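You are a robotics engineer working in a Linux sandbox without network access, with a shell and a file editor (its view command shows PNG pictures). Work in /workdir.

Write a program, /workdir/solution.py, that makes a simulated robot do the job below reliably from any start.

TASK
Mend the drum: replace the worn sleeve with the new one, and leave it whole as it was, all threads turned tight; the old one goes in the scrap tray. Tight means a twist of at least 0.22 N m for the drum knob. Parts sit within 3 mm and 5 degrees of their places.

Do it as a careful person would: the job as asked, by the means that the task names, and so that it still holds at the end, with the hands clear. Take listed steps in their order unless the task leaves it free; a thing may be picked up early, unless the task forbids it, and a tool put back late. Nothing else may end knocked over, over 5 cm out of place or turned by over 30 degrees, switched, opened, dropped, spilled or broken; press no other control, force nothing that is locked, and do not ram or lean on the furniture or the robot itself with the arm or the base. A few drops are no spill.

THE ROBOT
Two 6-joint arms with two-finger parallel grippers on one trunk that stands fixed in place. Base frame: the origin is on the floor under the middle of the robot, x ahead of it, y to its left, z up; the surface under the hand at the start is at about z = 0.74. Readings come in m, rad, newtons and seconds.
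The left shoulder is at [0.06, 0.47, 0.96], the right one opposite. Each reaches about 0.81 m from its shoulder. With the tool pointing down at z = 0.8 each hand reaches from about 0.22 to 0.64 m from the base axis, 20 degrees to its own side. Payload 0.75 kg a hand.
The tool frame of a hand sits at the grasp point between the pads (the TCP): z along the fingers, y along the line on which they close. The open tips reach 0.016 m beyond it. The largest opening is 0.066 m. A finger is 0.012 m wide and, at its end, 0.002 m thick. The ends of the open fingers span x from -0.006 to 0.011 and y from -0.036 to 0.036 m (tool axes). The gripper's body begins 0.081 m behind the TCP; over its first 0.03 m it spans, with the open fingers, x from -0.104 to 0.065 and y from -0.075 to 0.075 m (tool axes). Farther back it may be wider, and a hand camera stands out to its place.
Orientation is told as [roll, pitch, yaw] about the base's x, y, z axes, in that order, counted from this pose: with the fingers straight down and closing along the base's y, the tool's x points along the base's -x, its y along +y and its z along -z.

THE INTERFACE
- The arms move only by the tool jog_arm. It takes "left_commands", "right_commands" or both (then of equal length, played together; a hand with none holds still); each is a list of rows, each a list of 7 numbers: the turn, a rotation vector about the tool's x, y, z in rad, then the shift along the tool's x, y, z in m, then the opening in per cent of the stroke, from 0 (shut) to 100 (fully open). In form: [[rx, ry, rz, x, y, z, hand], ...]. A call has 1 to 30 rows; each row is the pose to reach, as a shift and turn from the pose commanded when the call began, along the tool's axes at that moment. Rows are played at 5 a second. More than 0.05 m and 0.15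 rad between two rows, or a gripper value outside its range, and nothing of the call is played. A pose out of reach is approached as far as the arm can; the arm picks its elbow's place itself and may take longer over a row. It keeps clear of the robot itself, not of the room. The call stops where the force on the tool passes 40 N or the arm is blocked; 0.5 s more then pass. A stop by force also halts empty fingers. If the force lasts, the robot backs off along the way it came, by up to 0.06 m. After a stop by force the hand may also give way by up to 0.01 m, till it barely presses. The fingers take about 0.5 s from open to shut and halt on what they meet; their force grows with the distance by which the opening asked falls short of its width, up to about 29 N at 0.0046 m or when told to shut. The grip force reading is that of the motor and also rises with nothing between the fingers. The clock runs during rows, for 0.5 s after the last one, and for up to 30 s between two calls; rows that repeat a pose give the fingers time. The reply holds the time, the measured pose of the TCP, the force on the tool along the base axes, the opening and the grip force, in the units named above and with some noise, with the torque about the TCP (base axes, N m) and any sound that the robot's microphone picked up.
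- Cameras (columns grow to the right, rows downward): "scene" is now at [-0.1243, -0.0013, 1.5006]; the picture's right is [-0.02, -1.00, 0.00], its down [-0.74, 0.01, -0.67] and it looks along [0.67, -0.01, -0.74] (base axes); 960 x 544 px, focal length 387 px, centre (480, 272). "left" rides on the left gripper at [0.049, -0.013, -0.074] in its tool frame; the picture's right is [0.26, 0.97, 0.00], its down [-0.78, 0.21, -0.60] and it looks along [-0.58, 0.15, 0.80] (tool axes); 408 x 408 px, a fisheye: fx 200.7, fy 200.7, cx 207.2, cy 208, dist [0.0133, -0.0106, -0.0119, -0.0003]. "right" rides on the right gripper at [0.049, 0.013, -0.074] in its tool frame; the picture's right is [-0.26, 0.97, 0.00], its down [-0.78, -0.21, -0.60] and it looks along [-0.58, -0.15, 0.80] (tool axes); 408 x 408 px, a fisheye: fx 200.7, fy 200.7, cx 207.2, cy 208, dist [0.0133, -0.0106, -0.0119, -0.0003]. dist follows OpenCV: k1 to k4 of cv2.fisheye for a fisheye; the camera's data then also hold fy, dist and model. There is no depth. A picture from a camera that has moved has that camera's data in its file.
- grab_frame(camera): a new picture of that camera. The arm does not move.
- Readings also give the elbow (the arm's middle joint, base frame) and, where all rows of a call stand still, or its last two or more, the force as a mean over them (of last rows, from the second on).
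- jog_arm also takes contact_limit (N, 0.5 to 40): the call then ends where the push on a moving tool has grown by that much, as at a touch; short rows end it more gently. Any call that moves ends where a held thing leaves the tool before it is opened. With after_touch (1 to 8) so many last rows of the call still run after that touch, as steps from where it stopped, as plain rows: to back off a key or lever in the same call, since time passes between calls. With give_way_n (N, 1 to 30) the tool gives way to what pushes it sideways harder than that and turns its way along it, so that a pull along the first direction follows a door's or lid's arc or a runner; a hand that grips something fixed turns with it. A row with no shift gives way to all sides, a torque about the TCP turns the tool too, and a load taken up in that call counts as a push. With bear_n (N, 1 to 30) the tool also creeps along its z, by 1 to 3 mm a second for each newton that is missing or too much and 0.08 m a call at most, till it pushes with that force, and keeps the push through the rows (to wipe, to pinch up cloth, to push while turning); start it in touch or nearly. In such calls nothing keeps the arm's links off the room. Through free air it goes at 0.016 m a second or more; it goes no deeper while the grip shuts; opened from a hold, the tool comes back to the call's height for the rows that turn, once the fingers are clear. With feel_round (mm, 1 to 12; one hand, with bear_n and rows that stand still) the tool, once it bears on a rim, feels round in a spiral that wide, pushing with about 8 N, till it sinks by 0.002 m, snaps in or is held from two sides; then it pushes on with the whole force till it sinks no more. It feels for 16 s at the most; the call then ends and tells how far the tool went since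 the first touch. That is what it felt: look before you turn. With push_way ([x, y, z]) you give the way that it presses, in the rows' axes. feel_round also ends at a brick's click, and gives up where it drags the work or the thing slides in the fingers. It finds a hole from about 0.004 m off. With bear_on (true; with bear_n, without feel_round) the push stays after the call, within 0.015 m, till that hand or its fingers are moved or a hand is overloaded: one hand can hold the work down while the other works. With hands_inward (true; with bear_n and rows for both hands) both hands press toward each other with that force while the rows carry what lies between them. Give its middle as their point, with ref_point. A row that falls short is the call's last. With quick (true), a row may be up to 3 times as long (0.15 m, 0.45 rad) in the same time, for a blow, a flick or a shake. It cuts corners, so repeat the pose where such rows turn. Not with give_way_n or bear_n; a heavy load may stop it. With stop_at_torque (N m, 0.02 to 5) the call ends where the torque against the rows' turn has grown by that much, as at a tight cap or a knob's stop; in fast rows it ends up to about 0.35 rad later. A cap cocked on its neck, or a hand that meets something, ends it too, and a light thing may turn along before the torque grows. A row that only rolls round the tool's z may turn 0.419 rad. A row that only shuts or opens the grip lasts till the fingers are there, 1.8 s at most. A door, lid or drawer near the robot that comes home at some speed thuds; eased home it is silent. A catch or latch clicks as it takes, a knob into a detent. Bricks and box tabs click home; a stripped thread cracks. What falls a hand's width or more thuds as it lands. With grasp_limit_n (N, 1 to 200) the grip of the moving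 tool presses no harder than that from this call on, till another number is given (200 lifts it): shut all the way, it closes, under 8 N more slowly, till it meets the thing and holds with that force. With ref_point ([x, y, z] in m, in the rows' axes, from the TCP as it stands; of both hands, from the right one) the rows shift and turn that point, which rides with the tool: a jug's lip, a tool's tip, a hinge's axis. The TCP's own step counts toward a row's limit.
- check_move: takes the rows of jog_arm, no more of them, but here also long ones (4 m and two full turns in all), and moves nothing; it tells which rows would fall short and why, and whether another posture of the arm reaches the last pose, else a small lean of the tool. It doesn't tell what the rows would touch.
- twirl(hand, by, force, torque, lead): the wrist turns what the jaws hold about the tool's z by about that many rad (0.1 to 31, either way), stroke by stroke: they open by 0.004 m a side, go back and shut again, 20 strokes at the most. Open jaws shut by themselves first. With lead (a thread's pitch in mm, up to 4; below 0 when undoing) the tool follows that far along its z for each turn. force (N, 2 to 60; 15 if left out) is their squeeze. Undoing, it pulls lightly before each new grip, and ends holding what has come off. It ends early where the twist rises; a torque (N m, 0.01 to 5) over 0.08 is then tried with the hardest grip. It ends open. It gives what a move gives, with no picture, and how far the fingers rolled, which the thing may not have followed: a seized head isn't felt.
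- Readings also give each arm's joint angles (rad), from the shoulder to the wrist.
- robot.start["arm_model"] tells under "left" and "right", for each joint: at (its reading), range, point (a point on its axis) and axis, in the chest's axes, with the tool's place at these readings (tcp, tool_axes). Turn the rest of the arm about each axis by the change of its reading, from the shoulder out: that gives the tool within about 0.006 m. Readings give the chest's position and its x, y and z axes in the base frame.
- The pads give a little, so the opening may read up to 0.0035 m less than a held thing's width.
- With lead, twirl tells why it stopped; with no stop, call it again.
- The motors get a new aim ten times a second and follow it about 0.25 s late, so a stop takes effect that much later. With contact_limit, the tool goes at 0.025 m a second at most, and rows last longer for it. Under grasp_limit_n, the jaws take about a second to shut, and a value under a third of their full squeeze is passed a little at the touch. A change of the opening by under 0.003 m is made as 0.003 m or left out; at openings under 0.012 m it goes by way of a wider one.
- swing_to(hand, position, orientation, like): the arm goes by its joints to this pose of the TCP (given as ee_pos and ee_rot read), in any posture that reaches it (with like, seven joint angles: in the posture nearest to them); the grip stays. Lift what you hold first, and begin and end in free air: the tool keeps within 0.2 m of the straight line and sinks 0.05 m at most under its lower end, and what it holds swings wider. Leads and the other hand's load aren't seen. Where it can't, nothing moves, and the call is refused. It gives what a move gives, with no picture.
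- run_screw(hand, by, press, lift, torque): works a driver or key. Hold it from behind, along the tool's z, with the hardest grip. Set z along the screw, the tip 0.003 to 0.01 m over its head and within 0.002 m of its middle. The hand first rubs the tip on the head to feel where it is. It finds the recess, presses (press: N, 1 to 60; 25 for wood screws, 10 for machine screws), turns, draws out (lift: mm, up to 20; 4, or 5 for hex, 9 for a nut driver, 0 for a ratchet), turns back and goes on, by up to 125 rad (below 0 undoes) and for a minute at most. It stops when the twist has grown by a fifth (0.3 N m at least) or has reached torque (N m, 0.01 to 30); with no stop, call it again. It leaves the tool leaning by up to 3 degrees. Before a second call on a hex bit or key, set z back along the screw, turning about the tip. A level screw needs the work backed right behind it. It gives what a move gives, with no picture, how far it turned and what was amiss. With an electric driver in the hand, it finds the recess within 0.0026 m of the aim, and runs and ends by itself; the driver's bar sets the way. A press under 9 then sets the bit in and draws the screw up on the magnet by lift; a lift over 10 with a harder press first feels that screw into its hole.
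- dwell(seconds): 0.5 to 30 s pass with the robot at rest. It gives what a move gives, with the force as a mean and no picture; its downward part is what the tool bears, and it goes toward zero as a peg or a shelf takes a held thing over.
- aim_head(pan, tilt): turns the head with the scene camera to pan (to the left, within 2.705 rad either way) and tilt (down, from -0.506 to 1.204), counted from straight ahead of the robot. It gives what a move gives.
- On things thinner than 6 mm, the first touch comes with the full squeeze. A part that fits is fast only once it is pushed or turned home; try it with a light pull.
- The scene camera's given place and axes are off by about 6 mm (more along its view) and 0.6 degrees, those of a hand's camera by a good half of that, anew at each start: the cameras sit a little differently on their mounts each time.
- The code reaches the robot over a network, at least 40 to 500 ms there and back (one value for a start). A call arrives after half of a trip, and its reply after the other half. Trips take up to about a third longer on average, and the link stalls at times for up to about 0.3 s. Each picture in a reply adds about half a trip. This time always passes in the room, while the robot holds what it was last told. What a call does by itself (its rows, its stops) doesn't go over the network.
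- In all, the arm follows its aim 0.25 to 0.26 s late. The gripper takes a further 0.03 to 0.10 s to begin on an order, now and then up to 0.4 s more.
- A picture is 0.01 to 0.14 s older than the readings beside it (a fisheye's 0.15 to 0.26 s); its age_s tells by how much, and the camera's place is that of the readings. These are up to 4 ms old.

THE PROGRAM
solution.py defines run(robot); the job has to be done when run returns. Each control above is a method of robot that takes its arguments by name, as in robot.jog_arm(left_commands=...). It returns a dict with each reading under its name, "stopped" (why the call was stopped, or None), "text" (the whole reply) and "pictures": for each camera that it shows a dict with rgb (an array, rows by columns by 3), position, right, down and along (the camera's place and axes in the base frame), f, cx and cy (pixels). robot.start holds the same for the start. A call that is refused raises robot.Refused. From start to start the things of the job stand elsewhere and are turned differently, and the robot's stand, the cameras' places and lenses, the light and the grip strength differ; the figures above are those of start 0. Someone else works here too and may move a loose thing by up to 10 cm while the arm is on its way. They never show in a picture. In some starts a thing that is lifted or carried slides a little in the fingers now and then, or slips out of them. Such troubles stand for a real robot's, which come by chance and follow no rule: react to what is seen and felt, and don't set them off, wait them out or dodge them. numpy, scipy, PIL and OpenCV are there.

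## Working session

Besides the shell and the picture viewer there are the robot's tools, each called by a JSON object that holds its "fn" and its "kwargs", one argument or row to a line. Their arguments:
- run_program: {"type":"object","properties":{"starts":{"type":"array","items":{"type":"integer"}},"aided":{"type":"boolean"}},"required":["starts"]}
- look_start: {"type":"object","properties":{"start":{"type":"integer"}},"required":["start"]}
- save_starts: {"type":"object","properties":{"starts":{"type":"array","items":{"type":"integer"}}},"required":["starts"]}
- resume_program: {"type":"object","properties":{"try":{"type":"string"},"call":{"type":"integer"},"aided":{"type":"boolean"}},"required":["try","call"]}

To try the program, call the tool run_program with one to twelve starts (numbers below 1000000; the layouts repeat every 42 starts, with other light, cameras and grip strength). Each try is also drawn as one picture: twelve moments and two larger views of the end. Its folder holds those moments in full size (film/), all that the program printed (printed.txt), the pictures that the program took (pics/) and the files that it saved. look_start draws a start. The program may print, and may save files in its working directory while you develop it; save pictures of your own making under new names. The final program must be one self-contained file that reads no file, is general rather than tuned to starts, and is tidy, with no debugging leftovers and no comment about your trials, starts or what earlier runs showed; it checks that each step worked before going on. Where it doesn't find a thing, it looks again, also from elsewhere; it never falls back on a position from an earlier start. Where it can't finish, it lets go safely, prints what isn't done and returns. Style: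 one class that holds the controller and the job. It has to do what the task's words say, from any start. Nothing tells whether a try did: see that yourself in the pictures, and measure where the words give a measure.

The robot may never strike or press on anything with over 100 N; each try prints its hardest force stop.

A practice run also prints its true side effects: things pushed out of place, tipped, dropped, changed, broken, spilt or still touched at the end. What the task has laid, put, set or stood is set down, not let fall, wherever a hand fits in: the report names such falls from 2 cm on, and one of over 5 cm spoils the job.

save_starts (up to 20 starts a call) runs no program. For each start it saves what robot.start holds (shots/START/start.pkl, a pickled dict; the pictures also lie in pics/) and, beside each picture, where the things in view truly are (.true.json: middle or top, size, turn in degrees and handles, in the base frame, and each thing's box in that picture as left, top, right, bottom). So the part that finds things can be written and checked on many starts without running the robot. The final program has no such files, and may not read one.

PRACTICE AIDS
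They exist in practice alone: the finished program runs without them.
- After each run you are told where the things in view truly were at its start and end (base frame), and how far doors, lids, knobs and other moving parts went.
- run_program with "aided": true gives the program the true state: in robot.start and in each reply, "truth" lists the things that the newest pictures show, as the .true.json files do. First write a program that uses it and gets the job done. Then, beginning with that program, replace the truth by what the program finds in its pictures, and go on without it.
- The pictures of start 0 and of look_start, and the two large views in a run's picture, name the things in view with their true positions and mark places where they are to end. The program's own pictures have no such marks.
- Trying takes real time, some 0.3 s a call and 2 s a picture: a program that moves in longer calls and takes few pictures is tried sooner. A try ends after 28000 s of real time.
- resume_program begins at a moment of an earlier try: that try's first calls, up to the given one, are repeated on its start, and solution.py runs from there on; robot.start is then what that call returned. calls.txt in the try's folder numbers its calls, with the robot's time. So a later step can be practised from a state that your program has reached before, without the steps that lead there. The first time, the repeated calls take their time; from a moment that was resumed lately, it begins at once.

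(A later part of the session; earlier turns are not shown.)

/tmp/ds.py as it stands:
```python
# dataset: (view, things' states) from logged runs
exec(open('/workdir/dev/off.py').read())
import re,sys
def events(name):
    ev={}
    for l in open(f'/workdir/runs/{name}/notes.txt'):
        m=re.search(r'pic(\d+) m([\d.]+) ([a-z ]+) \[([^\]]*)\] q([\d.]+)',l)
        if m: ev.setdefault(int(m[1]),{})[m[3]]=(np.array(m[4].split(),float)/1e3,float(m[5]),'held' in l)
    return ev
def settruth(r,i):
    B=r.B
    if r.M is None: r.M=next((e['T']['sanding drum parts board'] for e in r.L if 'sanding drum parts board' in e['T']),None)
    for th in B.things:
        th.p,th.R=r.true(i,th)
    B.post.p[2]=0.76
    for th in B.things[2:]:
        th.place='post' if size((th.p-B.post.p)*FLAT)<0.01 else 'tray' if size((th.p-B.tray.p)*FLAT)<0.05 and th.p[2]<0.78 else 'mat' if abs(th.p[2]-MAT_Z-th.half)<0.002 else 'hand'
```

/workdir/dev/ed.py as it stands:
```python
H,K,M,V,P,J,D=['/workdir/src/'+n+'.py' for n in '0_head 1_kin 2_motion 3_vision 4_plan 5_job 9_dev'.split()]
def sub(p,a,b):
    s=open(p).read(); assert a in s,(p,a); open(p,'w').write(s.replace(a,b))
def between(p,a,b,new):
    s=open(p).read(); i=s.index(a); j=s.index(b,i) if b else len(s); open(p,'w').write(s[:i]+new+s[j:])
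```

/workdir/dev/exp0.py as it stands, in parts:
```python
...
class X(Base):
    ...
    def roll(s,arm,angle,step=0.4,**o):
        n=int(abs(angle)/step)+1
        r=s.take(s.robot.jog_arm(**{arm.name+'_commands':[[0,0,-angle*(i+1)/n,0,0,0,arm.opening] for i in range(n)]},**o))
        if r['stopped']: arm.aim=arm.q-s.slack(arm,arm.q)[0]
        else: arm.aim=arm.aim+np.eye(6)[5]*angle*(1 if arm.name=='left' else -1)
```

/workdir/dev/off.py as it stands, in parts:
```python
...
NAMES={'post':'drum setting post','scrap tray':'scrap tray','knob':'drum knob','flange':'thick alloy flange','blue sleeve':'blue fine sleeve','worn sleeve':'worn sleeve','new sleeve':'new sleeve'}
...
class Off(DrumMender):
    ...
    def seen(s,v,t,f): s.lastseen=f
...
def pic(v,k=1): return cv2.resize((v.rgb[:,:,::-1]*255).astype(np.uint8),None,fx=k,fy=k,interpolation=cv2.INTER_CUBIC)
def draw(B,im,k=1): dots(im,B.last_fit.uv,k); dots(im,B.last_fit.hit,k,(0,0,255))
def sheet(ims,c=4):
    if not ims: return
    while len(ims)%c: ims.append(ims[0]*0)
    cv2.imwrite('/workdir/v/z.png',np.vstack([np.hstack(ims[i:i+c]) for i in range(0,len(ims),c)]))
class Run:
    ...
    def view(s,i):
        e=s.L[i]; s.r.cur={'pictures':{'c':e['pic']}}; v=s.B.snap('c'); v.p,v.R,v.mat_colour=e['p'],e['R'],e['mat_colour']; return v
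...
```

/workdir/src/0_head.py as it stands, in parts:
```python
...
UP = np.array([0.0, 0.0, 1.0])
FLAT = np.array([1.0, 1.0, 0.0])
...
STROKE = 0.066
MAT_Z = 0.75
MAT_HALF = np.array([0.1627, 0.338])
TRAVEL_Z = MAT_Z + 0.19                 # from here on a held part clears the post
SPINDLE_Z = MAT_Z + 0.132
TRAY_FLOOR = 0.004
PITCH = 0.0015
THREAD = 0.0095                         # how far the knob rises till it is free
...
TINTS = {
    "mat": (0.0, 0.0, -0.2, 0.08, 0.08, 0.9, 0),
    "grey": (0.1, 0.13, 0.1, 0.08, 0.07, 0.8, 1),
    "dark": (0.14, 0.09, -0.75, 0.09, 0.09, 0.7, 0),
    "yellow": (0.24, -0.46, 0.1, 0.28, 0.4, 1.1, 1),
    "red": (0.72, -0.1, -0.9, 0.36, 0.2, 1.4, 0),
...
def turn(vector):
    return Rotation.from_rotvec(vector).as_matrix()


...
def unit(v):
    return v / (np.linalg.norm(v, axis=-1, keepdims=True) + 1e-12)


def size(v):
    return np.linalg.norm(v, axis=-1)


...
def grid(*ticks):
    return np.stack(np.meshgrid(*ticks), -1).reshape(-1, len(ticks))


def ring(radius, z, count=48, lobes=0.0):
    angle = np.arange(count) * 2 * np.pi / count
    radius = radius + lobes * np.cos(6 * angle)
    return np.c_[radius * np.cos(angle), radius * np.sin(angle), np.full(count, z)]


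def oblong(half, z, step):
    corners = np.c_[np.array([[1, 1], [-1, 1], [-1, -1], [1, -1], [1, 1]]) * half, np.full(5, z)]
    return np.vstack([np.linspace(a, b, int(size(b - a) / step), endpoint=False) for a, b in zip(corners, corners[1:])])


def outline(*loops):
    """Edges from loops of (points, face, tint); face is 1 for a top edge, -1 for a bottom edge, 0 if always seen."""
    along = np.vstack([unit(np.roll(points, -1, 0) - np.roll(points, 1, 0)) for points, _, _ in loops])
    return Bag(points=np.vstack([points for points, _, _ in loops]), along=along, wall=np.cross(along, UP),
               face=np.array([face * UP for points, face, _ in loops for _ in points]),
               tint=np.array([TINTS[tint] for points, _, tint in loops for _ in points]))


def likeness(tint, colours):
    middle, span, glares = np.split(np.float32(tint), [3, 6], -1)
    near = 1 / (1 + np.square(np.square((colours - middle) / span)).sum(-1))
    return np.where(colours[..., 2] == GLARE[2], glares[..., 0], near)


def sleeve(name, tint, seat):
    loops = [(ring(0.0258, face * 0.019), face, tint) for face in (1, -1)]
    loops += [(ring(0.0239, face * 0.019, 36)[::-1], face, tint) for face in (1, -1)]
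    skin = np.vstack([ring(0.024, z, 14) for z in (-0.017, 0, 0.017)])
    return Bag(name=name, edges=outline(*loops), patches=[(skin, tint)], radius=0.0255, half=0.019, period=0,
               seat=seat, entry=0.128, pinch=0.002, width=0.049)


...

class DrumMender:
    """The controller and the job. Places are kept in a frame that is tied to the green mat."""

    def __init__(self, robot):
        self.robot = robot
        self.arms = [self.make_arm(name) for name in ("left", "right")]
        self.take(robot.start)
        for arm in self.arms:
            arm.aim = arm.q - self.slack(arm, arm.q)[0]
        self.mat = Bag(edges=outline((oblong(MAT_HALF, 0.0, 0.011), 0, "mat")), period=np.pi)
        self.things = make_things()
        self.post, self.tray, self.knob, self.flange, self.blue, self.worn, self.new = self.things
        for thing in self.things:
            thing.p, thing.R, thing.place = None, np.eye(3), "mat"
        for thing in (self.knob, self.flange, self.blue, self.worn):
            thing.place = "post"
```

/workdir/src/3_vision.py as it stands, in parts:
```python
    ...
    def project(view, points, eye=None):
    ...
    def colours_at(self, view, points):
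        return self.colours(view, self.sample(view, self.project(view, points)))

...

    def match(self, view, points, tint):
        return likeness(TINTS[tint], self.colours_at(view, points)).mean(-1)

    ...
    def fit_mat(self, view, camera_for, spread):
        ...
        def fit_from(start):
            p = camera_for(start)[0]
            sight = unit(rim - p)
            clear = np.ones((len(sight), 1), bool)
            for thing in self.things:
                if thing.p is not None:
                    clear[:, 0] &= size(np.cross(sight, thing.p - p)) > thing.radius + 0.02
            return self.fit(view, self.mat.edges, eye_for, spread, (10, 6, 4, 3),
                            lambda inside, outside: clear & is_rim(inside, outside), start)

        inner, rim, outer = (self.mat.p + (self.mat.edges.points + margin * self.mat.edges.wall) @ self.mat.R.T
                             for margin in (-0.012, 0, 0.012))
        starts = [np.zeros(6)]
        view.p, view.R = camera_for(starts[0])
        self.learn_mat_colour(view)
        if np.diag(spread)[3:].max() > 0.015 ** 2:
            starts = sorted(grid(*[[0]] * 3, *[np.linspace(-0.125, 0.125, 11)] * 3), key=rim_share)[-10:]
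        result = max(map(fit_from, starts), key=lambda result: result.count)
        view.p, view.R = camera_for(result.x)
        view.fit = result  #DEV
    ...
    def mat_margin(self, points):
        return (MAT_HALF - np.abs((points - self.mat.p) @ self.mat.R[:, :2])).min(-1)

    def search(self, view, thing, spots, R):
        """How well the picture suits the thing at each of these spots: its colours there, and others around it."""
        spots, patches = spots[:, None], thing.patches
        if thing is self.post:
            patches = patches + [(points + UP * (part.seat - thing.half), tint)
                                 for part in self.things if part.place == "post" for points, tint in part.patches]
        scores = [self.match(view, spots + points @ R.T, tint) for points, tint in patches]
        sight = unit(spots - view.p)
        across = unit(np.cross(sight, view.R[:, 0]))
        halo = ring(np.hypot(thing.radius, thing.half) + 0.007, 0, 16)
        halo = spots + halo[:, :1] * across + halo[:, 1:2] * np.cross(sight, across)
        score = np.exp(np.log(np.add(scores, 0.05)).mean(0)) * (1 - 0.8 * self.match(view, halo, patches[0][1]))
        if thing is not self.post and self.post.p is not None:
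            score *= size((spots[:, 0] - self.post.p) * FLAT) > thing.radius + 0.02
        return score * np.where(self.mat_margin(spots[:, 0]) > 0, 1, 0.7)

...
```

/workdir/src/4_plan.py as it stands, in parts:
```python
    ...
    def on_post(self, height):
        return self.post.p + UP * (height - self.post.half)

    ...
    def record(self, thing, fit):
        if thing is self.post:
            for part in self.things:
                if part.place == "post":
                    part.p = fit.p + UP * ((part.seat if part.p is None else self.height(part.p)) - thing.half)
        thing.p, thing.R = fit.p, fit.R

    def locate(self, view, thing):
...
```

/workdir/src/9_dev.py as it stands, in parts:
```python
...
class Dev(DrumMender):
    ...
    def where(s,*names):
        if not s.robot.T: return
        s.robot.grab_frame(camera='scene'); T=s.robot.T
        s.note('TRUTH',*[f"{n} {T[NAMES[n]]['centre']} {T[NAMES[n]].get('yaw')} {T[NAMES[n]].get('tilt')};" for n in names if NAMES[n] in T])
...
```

View /workdir/v/z.png

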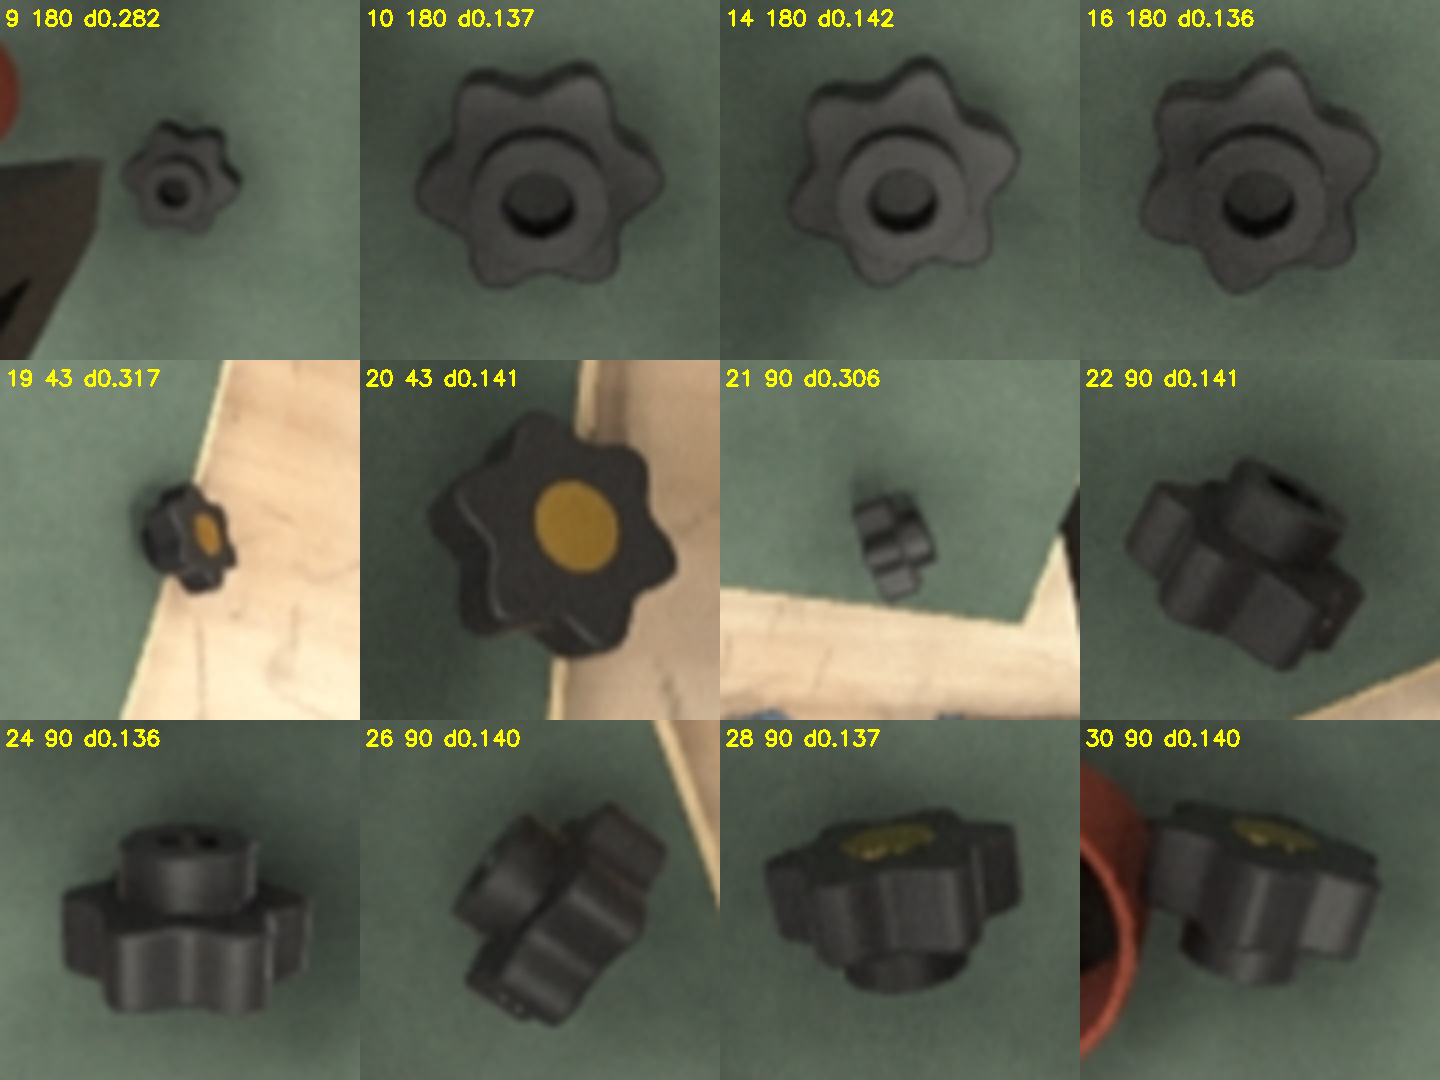

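```bash
cd /workdir && cp -r src src_015 && cat > /tmp/e4.py <<'E'
exec(open('dev/ed.py').read())
sub(H,'''    "dark": (''','''    "alloy": (0.12, 0.11, 0.35, 0.08, 0.07, 0.55, 1),
    "dark": (''')
sub(H,'MAT_Z = 0.75\n','TABLE_Z = 0.74\nMAT_Z = 0.75\n')
sub(H,'TRAY_FLOOR = 0.004\n','TRAY_HALF = np.array([0.06, 0.05])\nTRAY_FLOOR = 0.004\n')
between(H,'def outline(','def likeness(','''def rim(points, face, tint):
    """Edge points round a loop; face is 1 for a top edge, -1 for a bottom edge, 0 if it is always seen."""
    along = unit(np.roll(points, -1, 0) - np.roll(points, 1, 0))
    return np.c_[points, along, np.cross(along, UP), np.tile(np.r_[face * UP, TINTS[tint]], (len(points), 1))]


def flank(points, heights, tint):
    """Edge points on a wall, seen where the wall turns out of sight."""
    out = np.cross(unit(np.roll(points, -1, 0) - points), UP)
    rest = np.c_[0 * out + UP, out, np.roll(out, 1, 0), np.tile(TINTS[tint], (len(points), 1))]
    return np.vstack([np.c_[points + UP * z, rest] for z in heights])


def outline(*edges):
    points, along, wall, face, tint = np.split(np.vstack(edges), [3, 6, 9, 12], 1)
    return Bag(points=points, along=along, wall=wall, face=face, tint=tint)


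''')
between(H,'def sleeve(','class DrumMender','''def make_thing(name, radius, upright, *toppled, **figures):
    """A thing and the ways in which it can lie. Each way tells its shape about its middle, and:

    half: the middle's height; period: the turn that repeats it; pinch: how far over the middle the pads take it;
    width: their opening then; tilt: its turn away from upright; righting: the turn that tips it back.
    Of a part of the drum, seat is the middle's height on the post, and entry that where it first meets the post.
    """
    upright = dict(dict(tilt=0.0, righting=0.0, period=0.0), **upright)
    return Bag(name=name, radius=radius, lies=[upright] + [dict(upright, **lie) for lie in toppled], **upright,
               **figures, p=None, R=np.eye(3), place="mat", fallen=False)


def make_post():
    return make_thing("post", 0.062, dict(
        half=0.01, edges=outline(rim(ring(0.0618, 0.0, 72), 0, "grey")),
        patches=[(ring(0.057, 0.001, 24), "grey"), (ring(0.018, 0.1, 12), "dark")]))


def make_tray():
    return make_thing("scrap tray", size(TRAY_HALF), dict(
        half=0.014, period=np.pi, edges=outline(rim(oblong(TRAY_HALF, 0.014, 0.006), 0, "grey")),
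        patches=[(np.vstack([oblong(TRAY_HALF - 0.004, 0.014, 0.014), ring(0.02, 0.014, 8)]), "grey")]))


def make_knob():
    star, hub = ring(0.0187, 0.0, 72, 0.0023), ring(0.011, 0.0, 36)
    upright = dict(half=0.0115, period=np.pi / 3, pinch=0.001, width=0.0353,
                   edges=outline(rim(star + UP * 0.0115, 1, "dark"), rim(star, -1, "dark"),
                                 rim(ring(0.0076, 0.0127, 36), 0, "yellow")),
                   patches=[(ring(0.017, 0.01, 24, 0.0023), "dark"), (ring(0.004, 0.0127, 6), "yellow")])
    toppled = dict(width=0.042,
                   edges=outline(rim(star + UP * 0.0055, 1, "dark"), rim(star - UP * 0.007, -1, "dark"),
                                 rim(hub - UP * 0.0175, -1, "dark"), flank(star, (-0.004, -0.001, 0.002), "dark"),
                                 flank(hub, (-0.016, -0.014, -0.012), "dark")),
                   patches=[(np.vstack([ring(0.017, z, 12, 0.0023) for z in (-0.005, 0.004)]
                                       + [ring(radius, -0.016, 8) for radius in (0.005, 0.009)]), "dark")])
    return make_thing("knob", 0.021, upright,
                      dict(tilt=0.75, righting=0.7, half=0.016, period=2 * np.pi, width=0.039),
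                      dict(toppled, tilt=np.pi / 2, righting=1.05, half=0.018, period=2 * np.pi, pinch=-0.003),
                      dict(toppled, tilt=np.pi, righting=1.35, half=0.0055, pinch=0.002),
                      seat=0.1305, entry=0.1435, squeeze=200)


def make_flange():
    return make_thing("flange", 0.027, dict(
        half=0.005, pinch=0.0025, width=0.0525,
        edges=outline(rim(ring(0.0271, 0.005), 0, "alloy"), rim(ring(0.0065, 0.005, 16)[::-1], 0, "alloy")),
        patches=[(np.vstack([ring(0.0245, 0.005, 20), ring(0.014, 0.005, 8)]), "alloy")]),
        seat=0.114, entry=0.137, squeeze=200)


def make_sleeve(name, tint, seat):
    outer = [rim(ring(0.0258, face * 0.019), face, tint) for face in (1, -1)]
    inner = [rim(ring(0.0239, face * 0.019, 36)[::-1], face, tint) for face in (1, -1)]
    upright = dict(half=0.019, pinch=0.002, width=0.049, edges=outline(*outer, *inner),
                   patches=[(np.vstack([ring(0.024, z, 14) for z in (-0.017, 0, 0.017)]), tint)])
    lying = dict(tilt=np.pi / 2, righting=1.05, half=0.0258, period=np.pi, pinch=-0.004,
                 edges=outline(*outer, flank(ring(0.0258, 0.0, 24), np.linspace(-0.015, 0.015, 9), tint)))
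    return make_thing(name, 0.0255, upright, lying, seat=seat, entry=0.128, squeeze=15)


''')
between(H,'        self.mat = Bag(',None,'''        self.mat = make_thing("mat", size(MAT_HALF), dict(
            period=np.pi, edges=outline(rim(oblong(MAT_HALF, 0.0, 0.011), 0, "mat"))))
        self.post, self.tray, self.knob, self.flange = make_post(), make_tray(), make_knob(), make_flange()
        self.blue = make_sleeve("blue sleeve", "blue", 0.089)
        self.worn = make_sleeve("worn sleeve", "tan", 0.051)
        self.new = make_sleeve("new sleeve", "red", 0.051)
        self.things = [self.post, self.tray, self.knob, self.flange, self.blue, self.worn, self.new]
        for thing in (self.knob, self.flange, self.blue, self.worn):
            thing.place = "post"
        self.fitter = None              # the arm that works at the post

''')
sub(V,"inner, rim, outer = (","inner, border, outer = (")
sub(V,"                             for margin in (-0.012, 0, 0.012))","                                for margin in (-0.012, 0, 0.012))")
sub(V,"unit(rim - p)","unit(border - p)")
between(V,'    def search(',None,'''    def resting(self, thing, spots):
        """Where the thing's middle is if it rests at these spots."""
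        ground = np.where(self.mat_margin(spots) > 0, MAT_Z, TABLE_Z) + TRAY_FLOOR * (thing.place == "tray")
        return spots * FLAT + np.multiply.outer(ground + thing.half, UP)

    def search(self, view, thing, spots, R):
        """How well the picture suits the thing at each of these spots: its colours there, and others around it."""
        middles, patches = spots[:, None], thing.patches
        if thing.name == "post":
            patches = patches + [(points + UP * (part.seat - thing.half), tint)
                                 for part in self.things if part.place == "post" for points, tint in part.patches]
        scores = [self.match(view, middles + points @ R.T, tint) for points, tint in patches]
        sight = unit(middles - view.p)
        across = unit(np.cross(sight, view.R[:, 0]))
        halo = ring(np.hypot(thing.radius, thing.lies[0]["half"]) + 0.007, 0, 16)
        halo = middles + halo[:, :1] * across + halo[:, 1:2] * np.cross(sight, across)
        score = np.exp(np.log(np.add(scores, 0.05)).mean(0)) * (1 - 0.8 * self.match(view, halo, patches[0][1]))
        if thing.name != "post" and self.post.p is not None:
            score *= size((spots - self.post.p) * FLAT) > thing.radius + 0.02
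        if thing.name in ("knob", "flange"):
            lookalikes = [(self.on_post(height), 0.02) for height in (0.03, 0.06, 0.09, 0.115)] + [(self.tray.p, 0.06)]
            score *= 1 - 0.5 * np.any([size(np.cross(sight[:, 0], p - view.p)) < reach for p, reach in lookalikes], 0)
        return score * np.where(self.mat_margin(spots) > 0, 1, 0.8)

    def refine(self, view, thing, p, R, spread, reaches=(8, 4, 2.5), weigh=None):
        """Fit the thing's edges near a pose; spread is the doubt about its shift and turn."""
        def eye_for(x):
            axes = turn(x[3:]) @ R
            return (view.p - p - x[:3]) @ axes, axes.T @ view.R

        def by_tint(inside, outside):
            tint = thing.edges.tint[:, None]
            return (likeness(tint, inside) > 0.25) * (1.2 - likeness(tint, outside))

        spread = np.maximum(np.multiply(spread, [1] * 5 + [thing.period > 0]), 1e-5)
        result = self.fit(view, thing.edges, eye_for, spread, reaches, weigh or by_tint)
        return Bag(p=p + result.x[:3], R=turn(result.x[3:]) @ R, quality=result.quality, lie={})

    def detect(self, view, thing, around, span):
        """The best fit of the thing within span of a place, or None. A fallen part may lie in any of its ways."""
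        step = thing.radius / 6
        ticks = np.arange(-int(span / step), int(span / step) + 1) * step
        spots = self.resting(thing, around + grid(ticks, ticks, [0]))
        likely = [self.match(view, some[:, None] + ring(0.7 * thing.radius, 0, 10), thing.patches[0][1]) > 0.2
                  for some in np.array_split(spots, len(spots) // 4000 + 1)]
        spots, fits = spots[np.concatenate(likely)], []
        spread = [step, step, 0.006, 0.12, 0.12, 0.15] if thing.fallen else [step, step, 0.003, 0, 0, 0.15]
        for lie in thing.lies[:None if thing.fallen else 1] if len(spots) else []:
            shape = Bag(**dict(vars(thing), **lie))
            spots = self.resting(shape, spots)
            yaws = np.arange(0, max(shape.period - 0.1, 0.1), max(np.pi / 12, shape.period / 16))
            turns = [turn(UP * yaw) @ turn([shape.tilt, 0, 0]) for yaw in yaws]
            scores = np.array([np.concatenate([self.search(view, shape, some, R)
                                               for some in np.array_split(spots, len(spots) // 4000 + 1)]) for R in turns])
            for _ in range(3 + len(turns)):
                k, spot = np.unravel_index(scores.argmax(), scores.shape)
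                if scores[k, spot] < 0.2:
                    break
                fit = self.refine(view, shape, spots[spot], turns[k], spread)
                fit.lie, fit.score = lie, self.search(view, shape, fit.p[None], fit.R)[0]
                fits.append(fit)
                scores[k, size(spots - spots[spot]) < thing.radius] = 0
        self.all_fits = fits  #DEV
        return max((fit for fit in fits if min(fit.quality, fit.score) > 0.2),
                   key=lambda fit: fit.quality + fit.score, default=None)

''')
sub(P,'''        thing.p, thing.R = fit.p, fit.R
''','''        vars(thing).update(fit.lie, p=fit.p, R=fit.R)
''')
E
python /tmp/e4.py; cat > /tmp/c3.py <<'E'
exec(open('/tmp/ds.py').read())
ims=[]
for arg in sys.argv[1:]:
    name,tn,idx=arg.split(':'); r=Run(name); B=r.B
    for i in (range(*map(int,idx.split('-'))) if '-' in idx else map(int,idx.split(','))):
        settruth(r,i); v=r.view(i); th=getattr(B,tn); th.fallen=True; th.place='lost'; t0=time.time()
        sc=v.dist is None
        f=B.detect(v,th,B.mat.p if sc else th.p+[.02,.03,0],0.45 if sc else 0.15)
        best={}
        for g in B.all_fits:
            k=round(np.degrees(g.lie['tilt']))
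            if k not in best or g.quality+g.score>sum(best[k]): best[k]=(g.score,g.quality)
        print(name,tn,i,'d%.2f'%size(v.p-th.p),'true',r.L[i]['T'][NAMES[th.name]]['tilt'],'|',f and '%.0f %s yaw %.0f'%(np.degrees(np.arccos(f.R[2,2])),((f.p-th.p)*1e3).round(0),np.degrees(np.arctan2(f.R[1,0],f.R[0,0]))),*['%d:%.2f/%.2f'%(k,*b) for k,b in best.items()],'t%.1f'%(time.time()-t0))
        if f and not sc:
            sh=Bag(**dict(vars(th),**f.lie)); B.refine(v,sh,f.p,f.R,[1e-5]*6,(2.5,)); im=pic(v,2.5); draw(B,im,2.5)
            im=cv2.getRectSubPix(im,(250,250),tuple(map(float,B.project(v,f.p)*2.5))); cv2.putText(im,str(i),(5,25),0,0.7,(0,255,255),2); ims.append(im)
sheet(ims[:24],6)
E
timeout 550 python /tmp/c3.py 018_start4:knob:9-32 016_start4:knob:10-13
```

```text
018_start4 knob 9 d0.28 true 180 | 171 [ 0.  0. -3.] yaw 26 0:0.40/0.65 43:0.39/0.65 90:0.81/0.60 180:0.83/0.62 t0.9
018_start4 knob 10 d0.14 true 180 | 178 [ 1. -0. -5.] yaw 25 0:0.44/0.64 43:0.44/0.53 90:0.87/0.41 180:0.89/0.56 t1.3
018_start4 knob 11 d0.28 true 0 | 20 [  9.   4. -18.] yaw -63 0:0.73/0.90 43:0.74/0.89 90:0.51/0.48 180:0.39/0.60 t0.8
018_start4 knob 12 d0.13 true 0 | 0 [ 0.  1. -0.] yaw 57 0:0.88/0.94 43:0.88/0.94 90:0.82/0.46 180:0.68/0.56 t1.3
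018_start4 knob 13 d0.28 true 180 | 159 [  2.   1. -13.] yaw 56 0:0.39/0.53 43:0.41/0.52 90:0.69/0.42 180:0.70/0.55 t0.8
018_start4 knob 14 d0.14 true 180 | 176 [ 1.  1. -6.] yaw 55 0:0.45/0.22 43:0.41/0.46 90:0.84/0.46 180:0.87/0.52 t1.2
018_start4 knob 15 d0.25 true 180 | 173 [  5.  -1. -23.] yaw 25 0:0.42/0.49 43:0.42/0.56 90:0.72/0.45 180:0.74/0.52 t0.8
018_start4 knob 16 d0.14 true 180 | 176 [ 0. -1. -5.] yaw 28 0:0.46/0.66 43:0.45/0.56 90:0.89/0.38 180:0.91/0.60 t1.1
018_start4 knob 17 d0.28 true 0 | 5 [  1.   1. -23.] yaw 19 0:0.71/1.00 43:0.71/0.99 90:0.47/0.51 180:0.36/0.56 t0.7
018_start4 knob 18 d0.14 true 0 | 1 [-0.  1. -1.] yaw -42 0:0.89/0.87 43:0.89/0.90 90:0.78/0.48 180:0.69/0.52 t1.3
018_start4 knob 19 d0.32 true 43 | 42 [ 1.  1. -2.] yaw -112 0:0.65/0.56 43:0.69/0.80 90:0.71/0.38 180:0.63/0.30 t0.6
018_start4 knob 20 d0.14 true 43 | 43 [ 1.  0. -1.] yaw -159 0:0.88/0.95 43:0.87/0.99 90:0.80/0.30 180:0.77/0.46 t1.0
018_start4 knob 21 d0.31 true 90 | 89 [ 2. -6.  4.] yaw 29 0:0.37/0.41 43:0.45/0.62 90:0.77/0.53 180:0.71/0.36 t1.0
018_start4 knob 22 d0.14 true 90 | 92 [ 4. -6. -1.] yaw 31 0:0.38/0.23 43:0.43/0.42 90:0.85/0.54 180:0.85/0.27 t0.9
018_start4 knob 23 d0.27 true 90 | 86 [3. 5. 6.] yaw 149 0:0.37/0.38 43:0.45/0.51 90:0.83/0.55 180:0.66/0.35 t0.5
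018_start4 knob 24 d0.14 true 90 | 95 [ 3.  7. -4.] yaw 152 0:0.49/0.23 43:0.44/0.40 90:0.86/0.58 180:0.87/0.39 t1.3
018_start4 knob 25 d0.27 true 90 | 85 [7. 0. 7.] yaw 110 0:0.42/0.42 43:0.44/0.49 90:0.81/0.54 180:0.67/0.40 t0.6
018_start4 knob 26 d0.14 true 90 | 92 [ 6.  2. -4.] yaw 118 0:0.37/0.32 43:0.45/0.38 90:0.88/0.48 180:0.79/0.32 t0.9
018_start4 knob 27 d0.27 true 90 | 90 [-5.  1. -1.] yaw -107 0:0.38/0.31 43:0.65/0.69 90:0.81/0.60 180:0.74/0.40 t0.8
018_start4 knob 28 d0.14 true 90 | 87 [ 2. -1. -0.] yaw -107 0:0.49/0.29 43:0.77/0.81 90:0.87/0.54 180:0.77/0.33 t1.0
018_start4 knob 29 d0.30 true 90 | 88 [-6. -1.  1.] yaw -83 0:0.45/0.46 43:0.56/0.56 90:0.77/0.56 180:0.66/0.47 t1.0
018_start4 knob 30 d0.14 true 90 | 87 [-4.  1. -6.] yaw -79 0:0.48/0.29 43:0.60/0.52 90:0.84/0.34 180:0.75/0.31 t1.2
018_start4 knob 31 d0.25 true 0 | 10 [-2.  1. -3.] yaw 50 0:0.87/0.81 43:0.87/0.84 90:0.72/0.52 180:0.63/0.44 t0.8
016_start4 knob 10 d0.92 true 7 | 6 [ 2.  1. -2.] yaw 27 0:0.78/0.78 43:0.74/0.73 90:0.59/0.47 180:0.50/0.36 t9.1
016_start4 knob 11 d0.24 true 7 | 23 [ 3. -3. -8.] yaw -97 0:0.72/0.88 43:0.72/0.93 90:0.69/0.27 180:0.50/0.24 t1.1
016_start4 knob 12 d0.16 true 7 | 19 [ 2. -1. -6.] yaw -31 0:0.75/0.83 43:0.76/0.88 90:0.63/0.50 180:0.65/0.48 t1.3
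```

View /workdir/v/z.png

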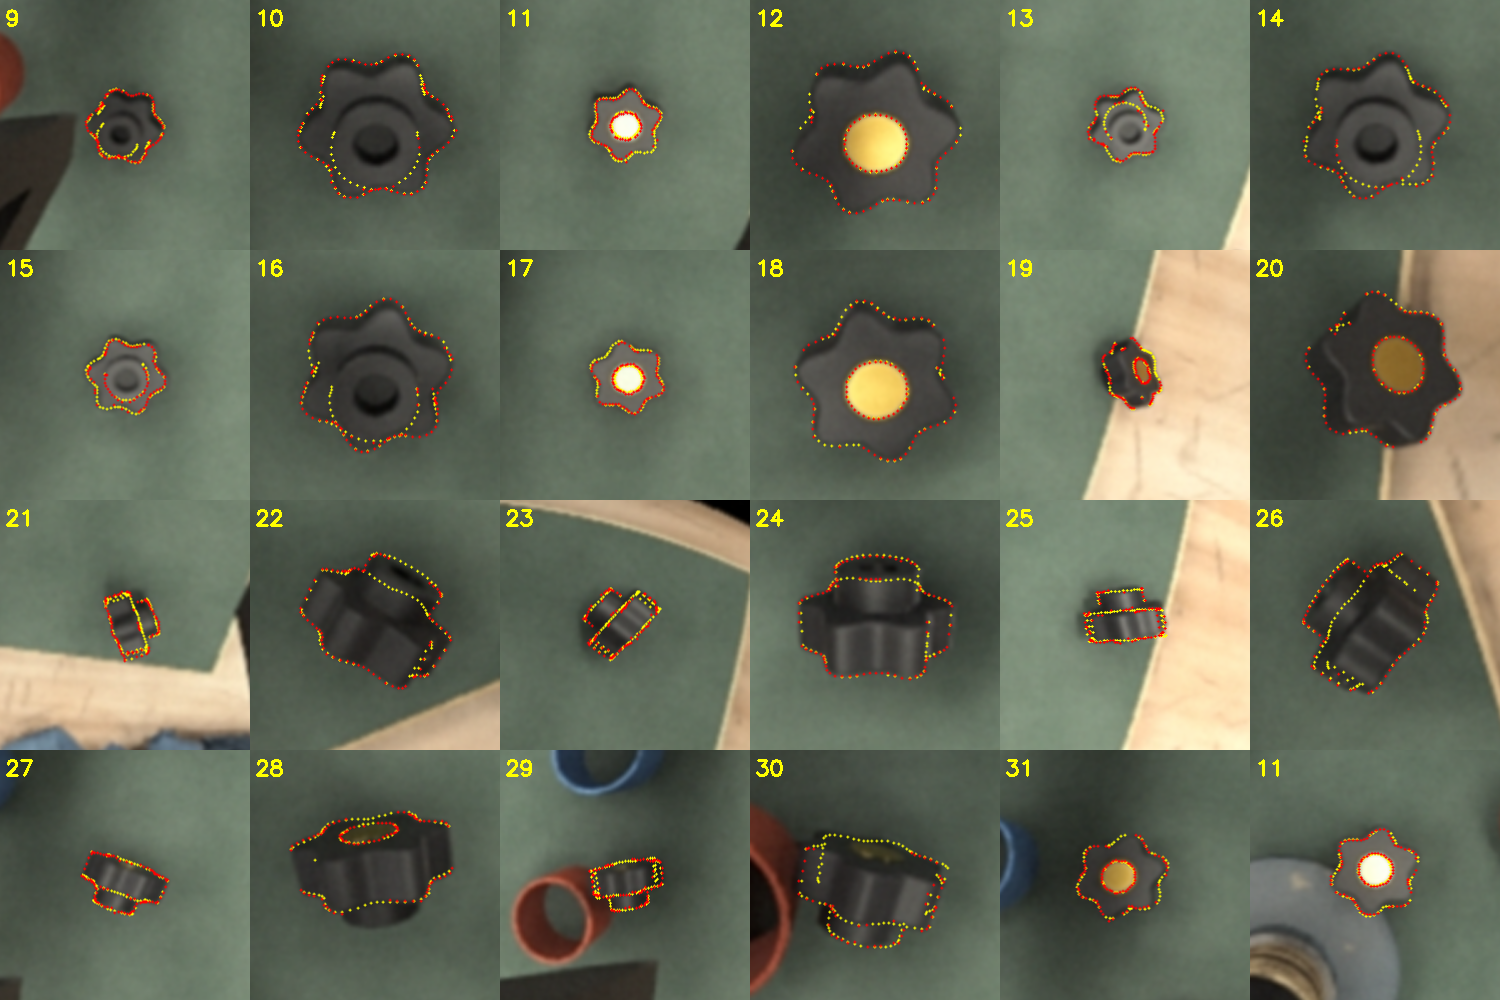

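```bash
cd /workdir && cat > /tmp/e5.py <<'E'
exec(open('dev/ed.py').read())
between(V,'    def detect(',None,'''    def candidates(self, view, thing, spots, spread):
        """Fits of the thing, lying as it does, from the best of these spots and of its turns."""
        yaws = np.arange(0, max(thing.period - 0.1, 0.1), max(np.pi / 12, thing.period / 16))
        turns = [turn(UP * yaw) @ turn([thing.tilt, 0, 0]) for yaw in yaws]
        spots = self.resting(thing, spots)
        scores = np.array([self.search(view, thing, spots, R) for R in turns])
        for _ in range(3 + len(turns)):
            k, spot = np.unravel_index(scores.argmax(), scores.shape)
            if scores[k, spot] < 0.2:
                return
            scores[k, size(spots - spots[spot]) < thing.radius] = 0
            fit = self.refine(view, thing, spots[spot], turns[k], spread)
            fit.score = self.search(view, thing, fit.p[None], fit.R)[0]
            sight = view.p - fit.p
            fit.p = fit.p + sight / sight[2] * max(spots[spot, 2] - 0.002 - fit.p[2], 0)
            if min(fit.quality, fit.score) > 0.2 and abs(np.arccos(np.clip(fit.R[2, 2], -1, 1)) - thing.tilt) < 0.38:
                yield fit

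    def detect(self, view, thing, around, span):
        """The best fit of the thing within span of a place, or None. A fallen part may lie in any of its ways."""
        step = thing.radius / 6
        ticks = np.arange(-int(span / step), int(span / step) + 1) * step
        spots = self.resting(thing, around + grid(ticks, ticks, [0]))
        rough = self.match(view, spots[None] + ring(0.7 * thing.radius, 0, 10)[:, None], thing.patches[0][1], axis=0)
        spots = spots[np.argsort(rough + 0.3 * (self.mat_margin(spots) > -0.03) * (rough > 0.2))[-3000:]]
        spread = [step, step, 0.003, 0.06 * thing.fallen, 0.06 * thing.fallen, 0.15]
        fits = [Bag(**dict(vars(fit), lie=lie)) for lie in thing.lies[:None if thing.fallen else 1]
                for fit in self.candidates(view, Bag(**dict(vars(thing), **lie)), spots, spread)]
        self.all_fits = fits  #DEV
        return max(fits, key=lambda fit: fit.quality + fit.score + 0.1 * (fit.lie is thing.lies[0]), default=None)

''')
sub(V,'''    def match(self, view, points, tint):
        return likeness(TINTS[tint], self.colours_at(view, points)).mean(-1)''','''    def match(self, view, points, tint, axis=-1):
        return likeness(TINTS[tint], self.colours_at(view, points)).mean(axis)''')
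E
python /tmp/e5.py; timeout 550 python /tmp/c3.py 017_start4:blue:20-26 017_start4:new:30-36 018_start4:new:30,31,32 018_start4:knob:9,11,13,15,19,20,21,27,28,30 016_start4:knob:10-13 016_start4:flange:31-34 017_start4:blue:31
```

```text
017_start4 blue 20 d0.17 true 90 | 91 [-0.  1. -2.] yaw 150 0:0.94/0.31 90:0.94/0.60 t0.6Traceback (most recent call last):
  File "/tmp/c3.py", line 8, in <module>
    f=B.detect(v,th,B.mat.p if sc else th.p+[.02,.03,0],0.45 if sc else 0.15)
  File "<string>", line 677, in detect
  File "<string>", line 451, in match
  File "<string>", line 443, in colours_at
  File "<string>", line 435, in sample
cv2.error: OpenCV(4.12.0) /io/opencv/modules/imgproc/src/imgwarp.cpp:1713: error: (-215:Assertion failed) dst.cols < SHRT_MAX && dst.rows < SHRT_MAX && src.cols < SHRT_MAX && src.rows < SHRT_MAX in function 'remap'
```

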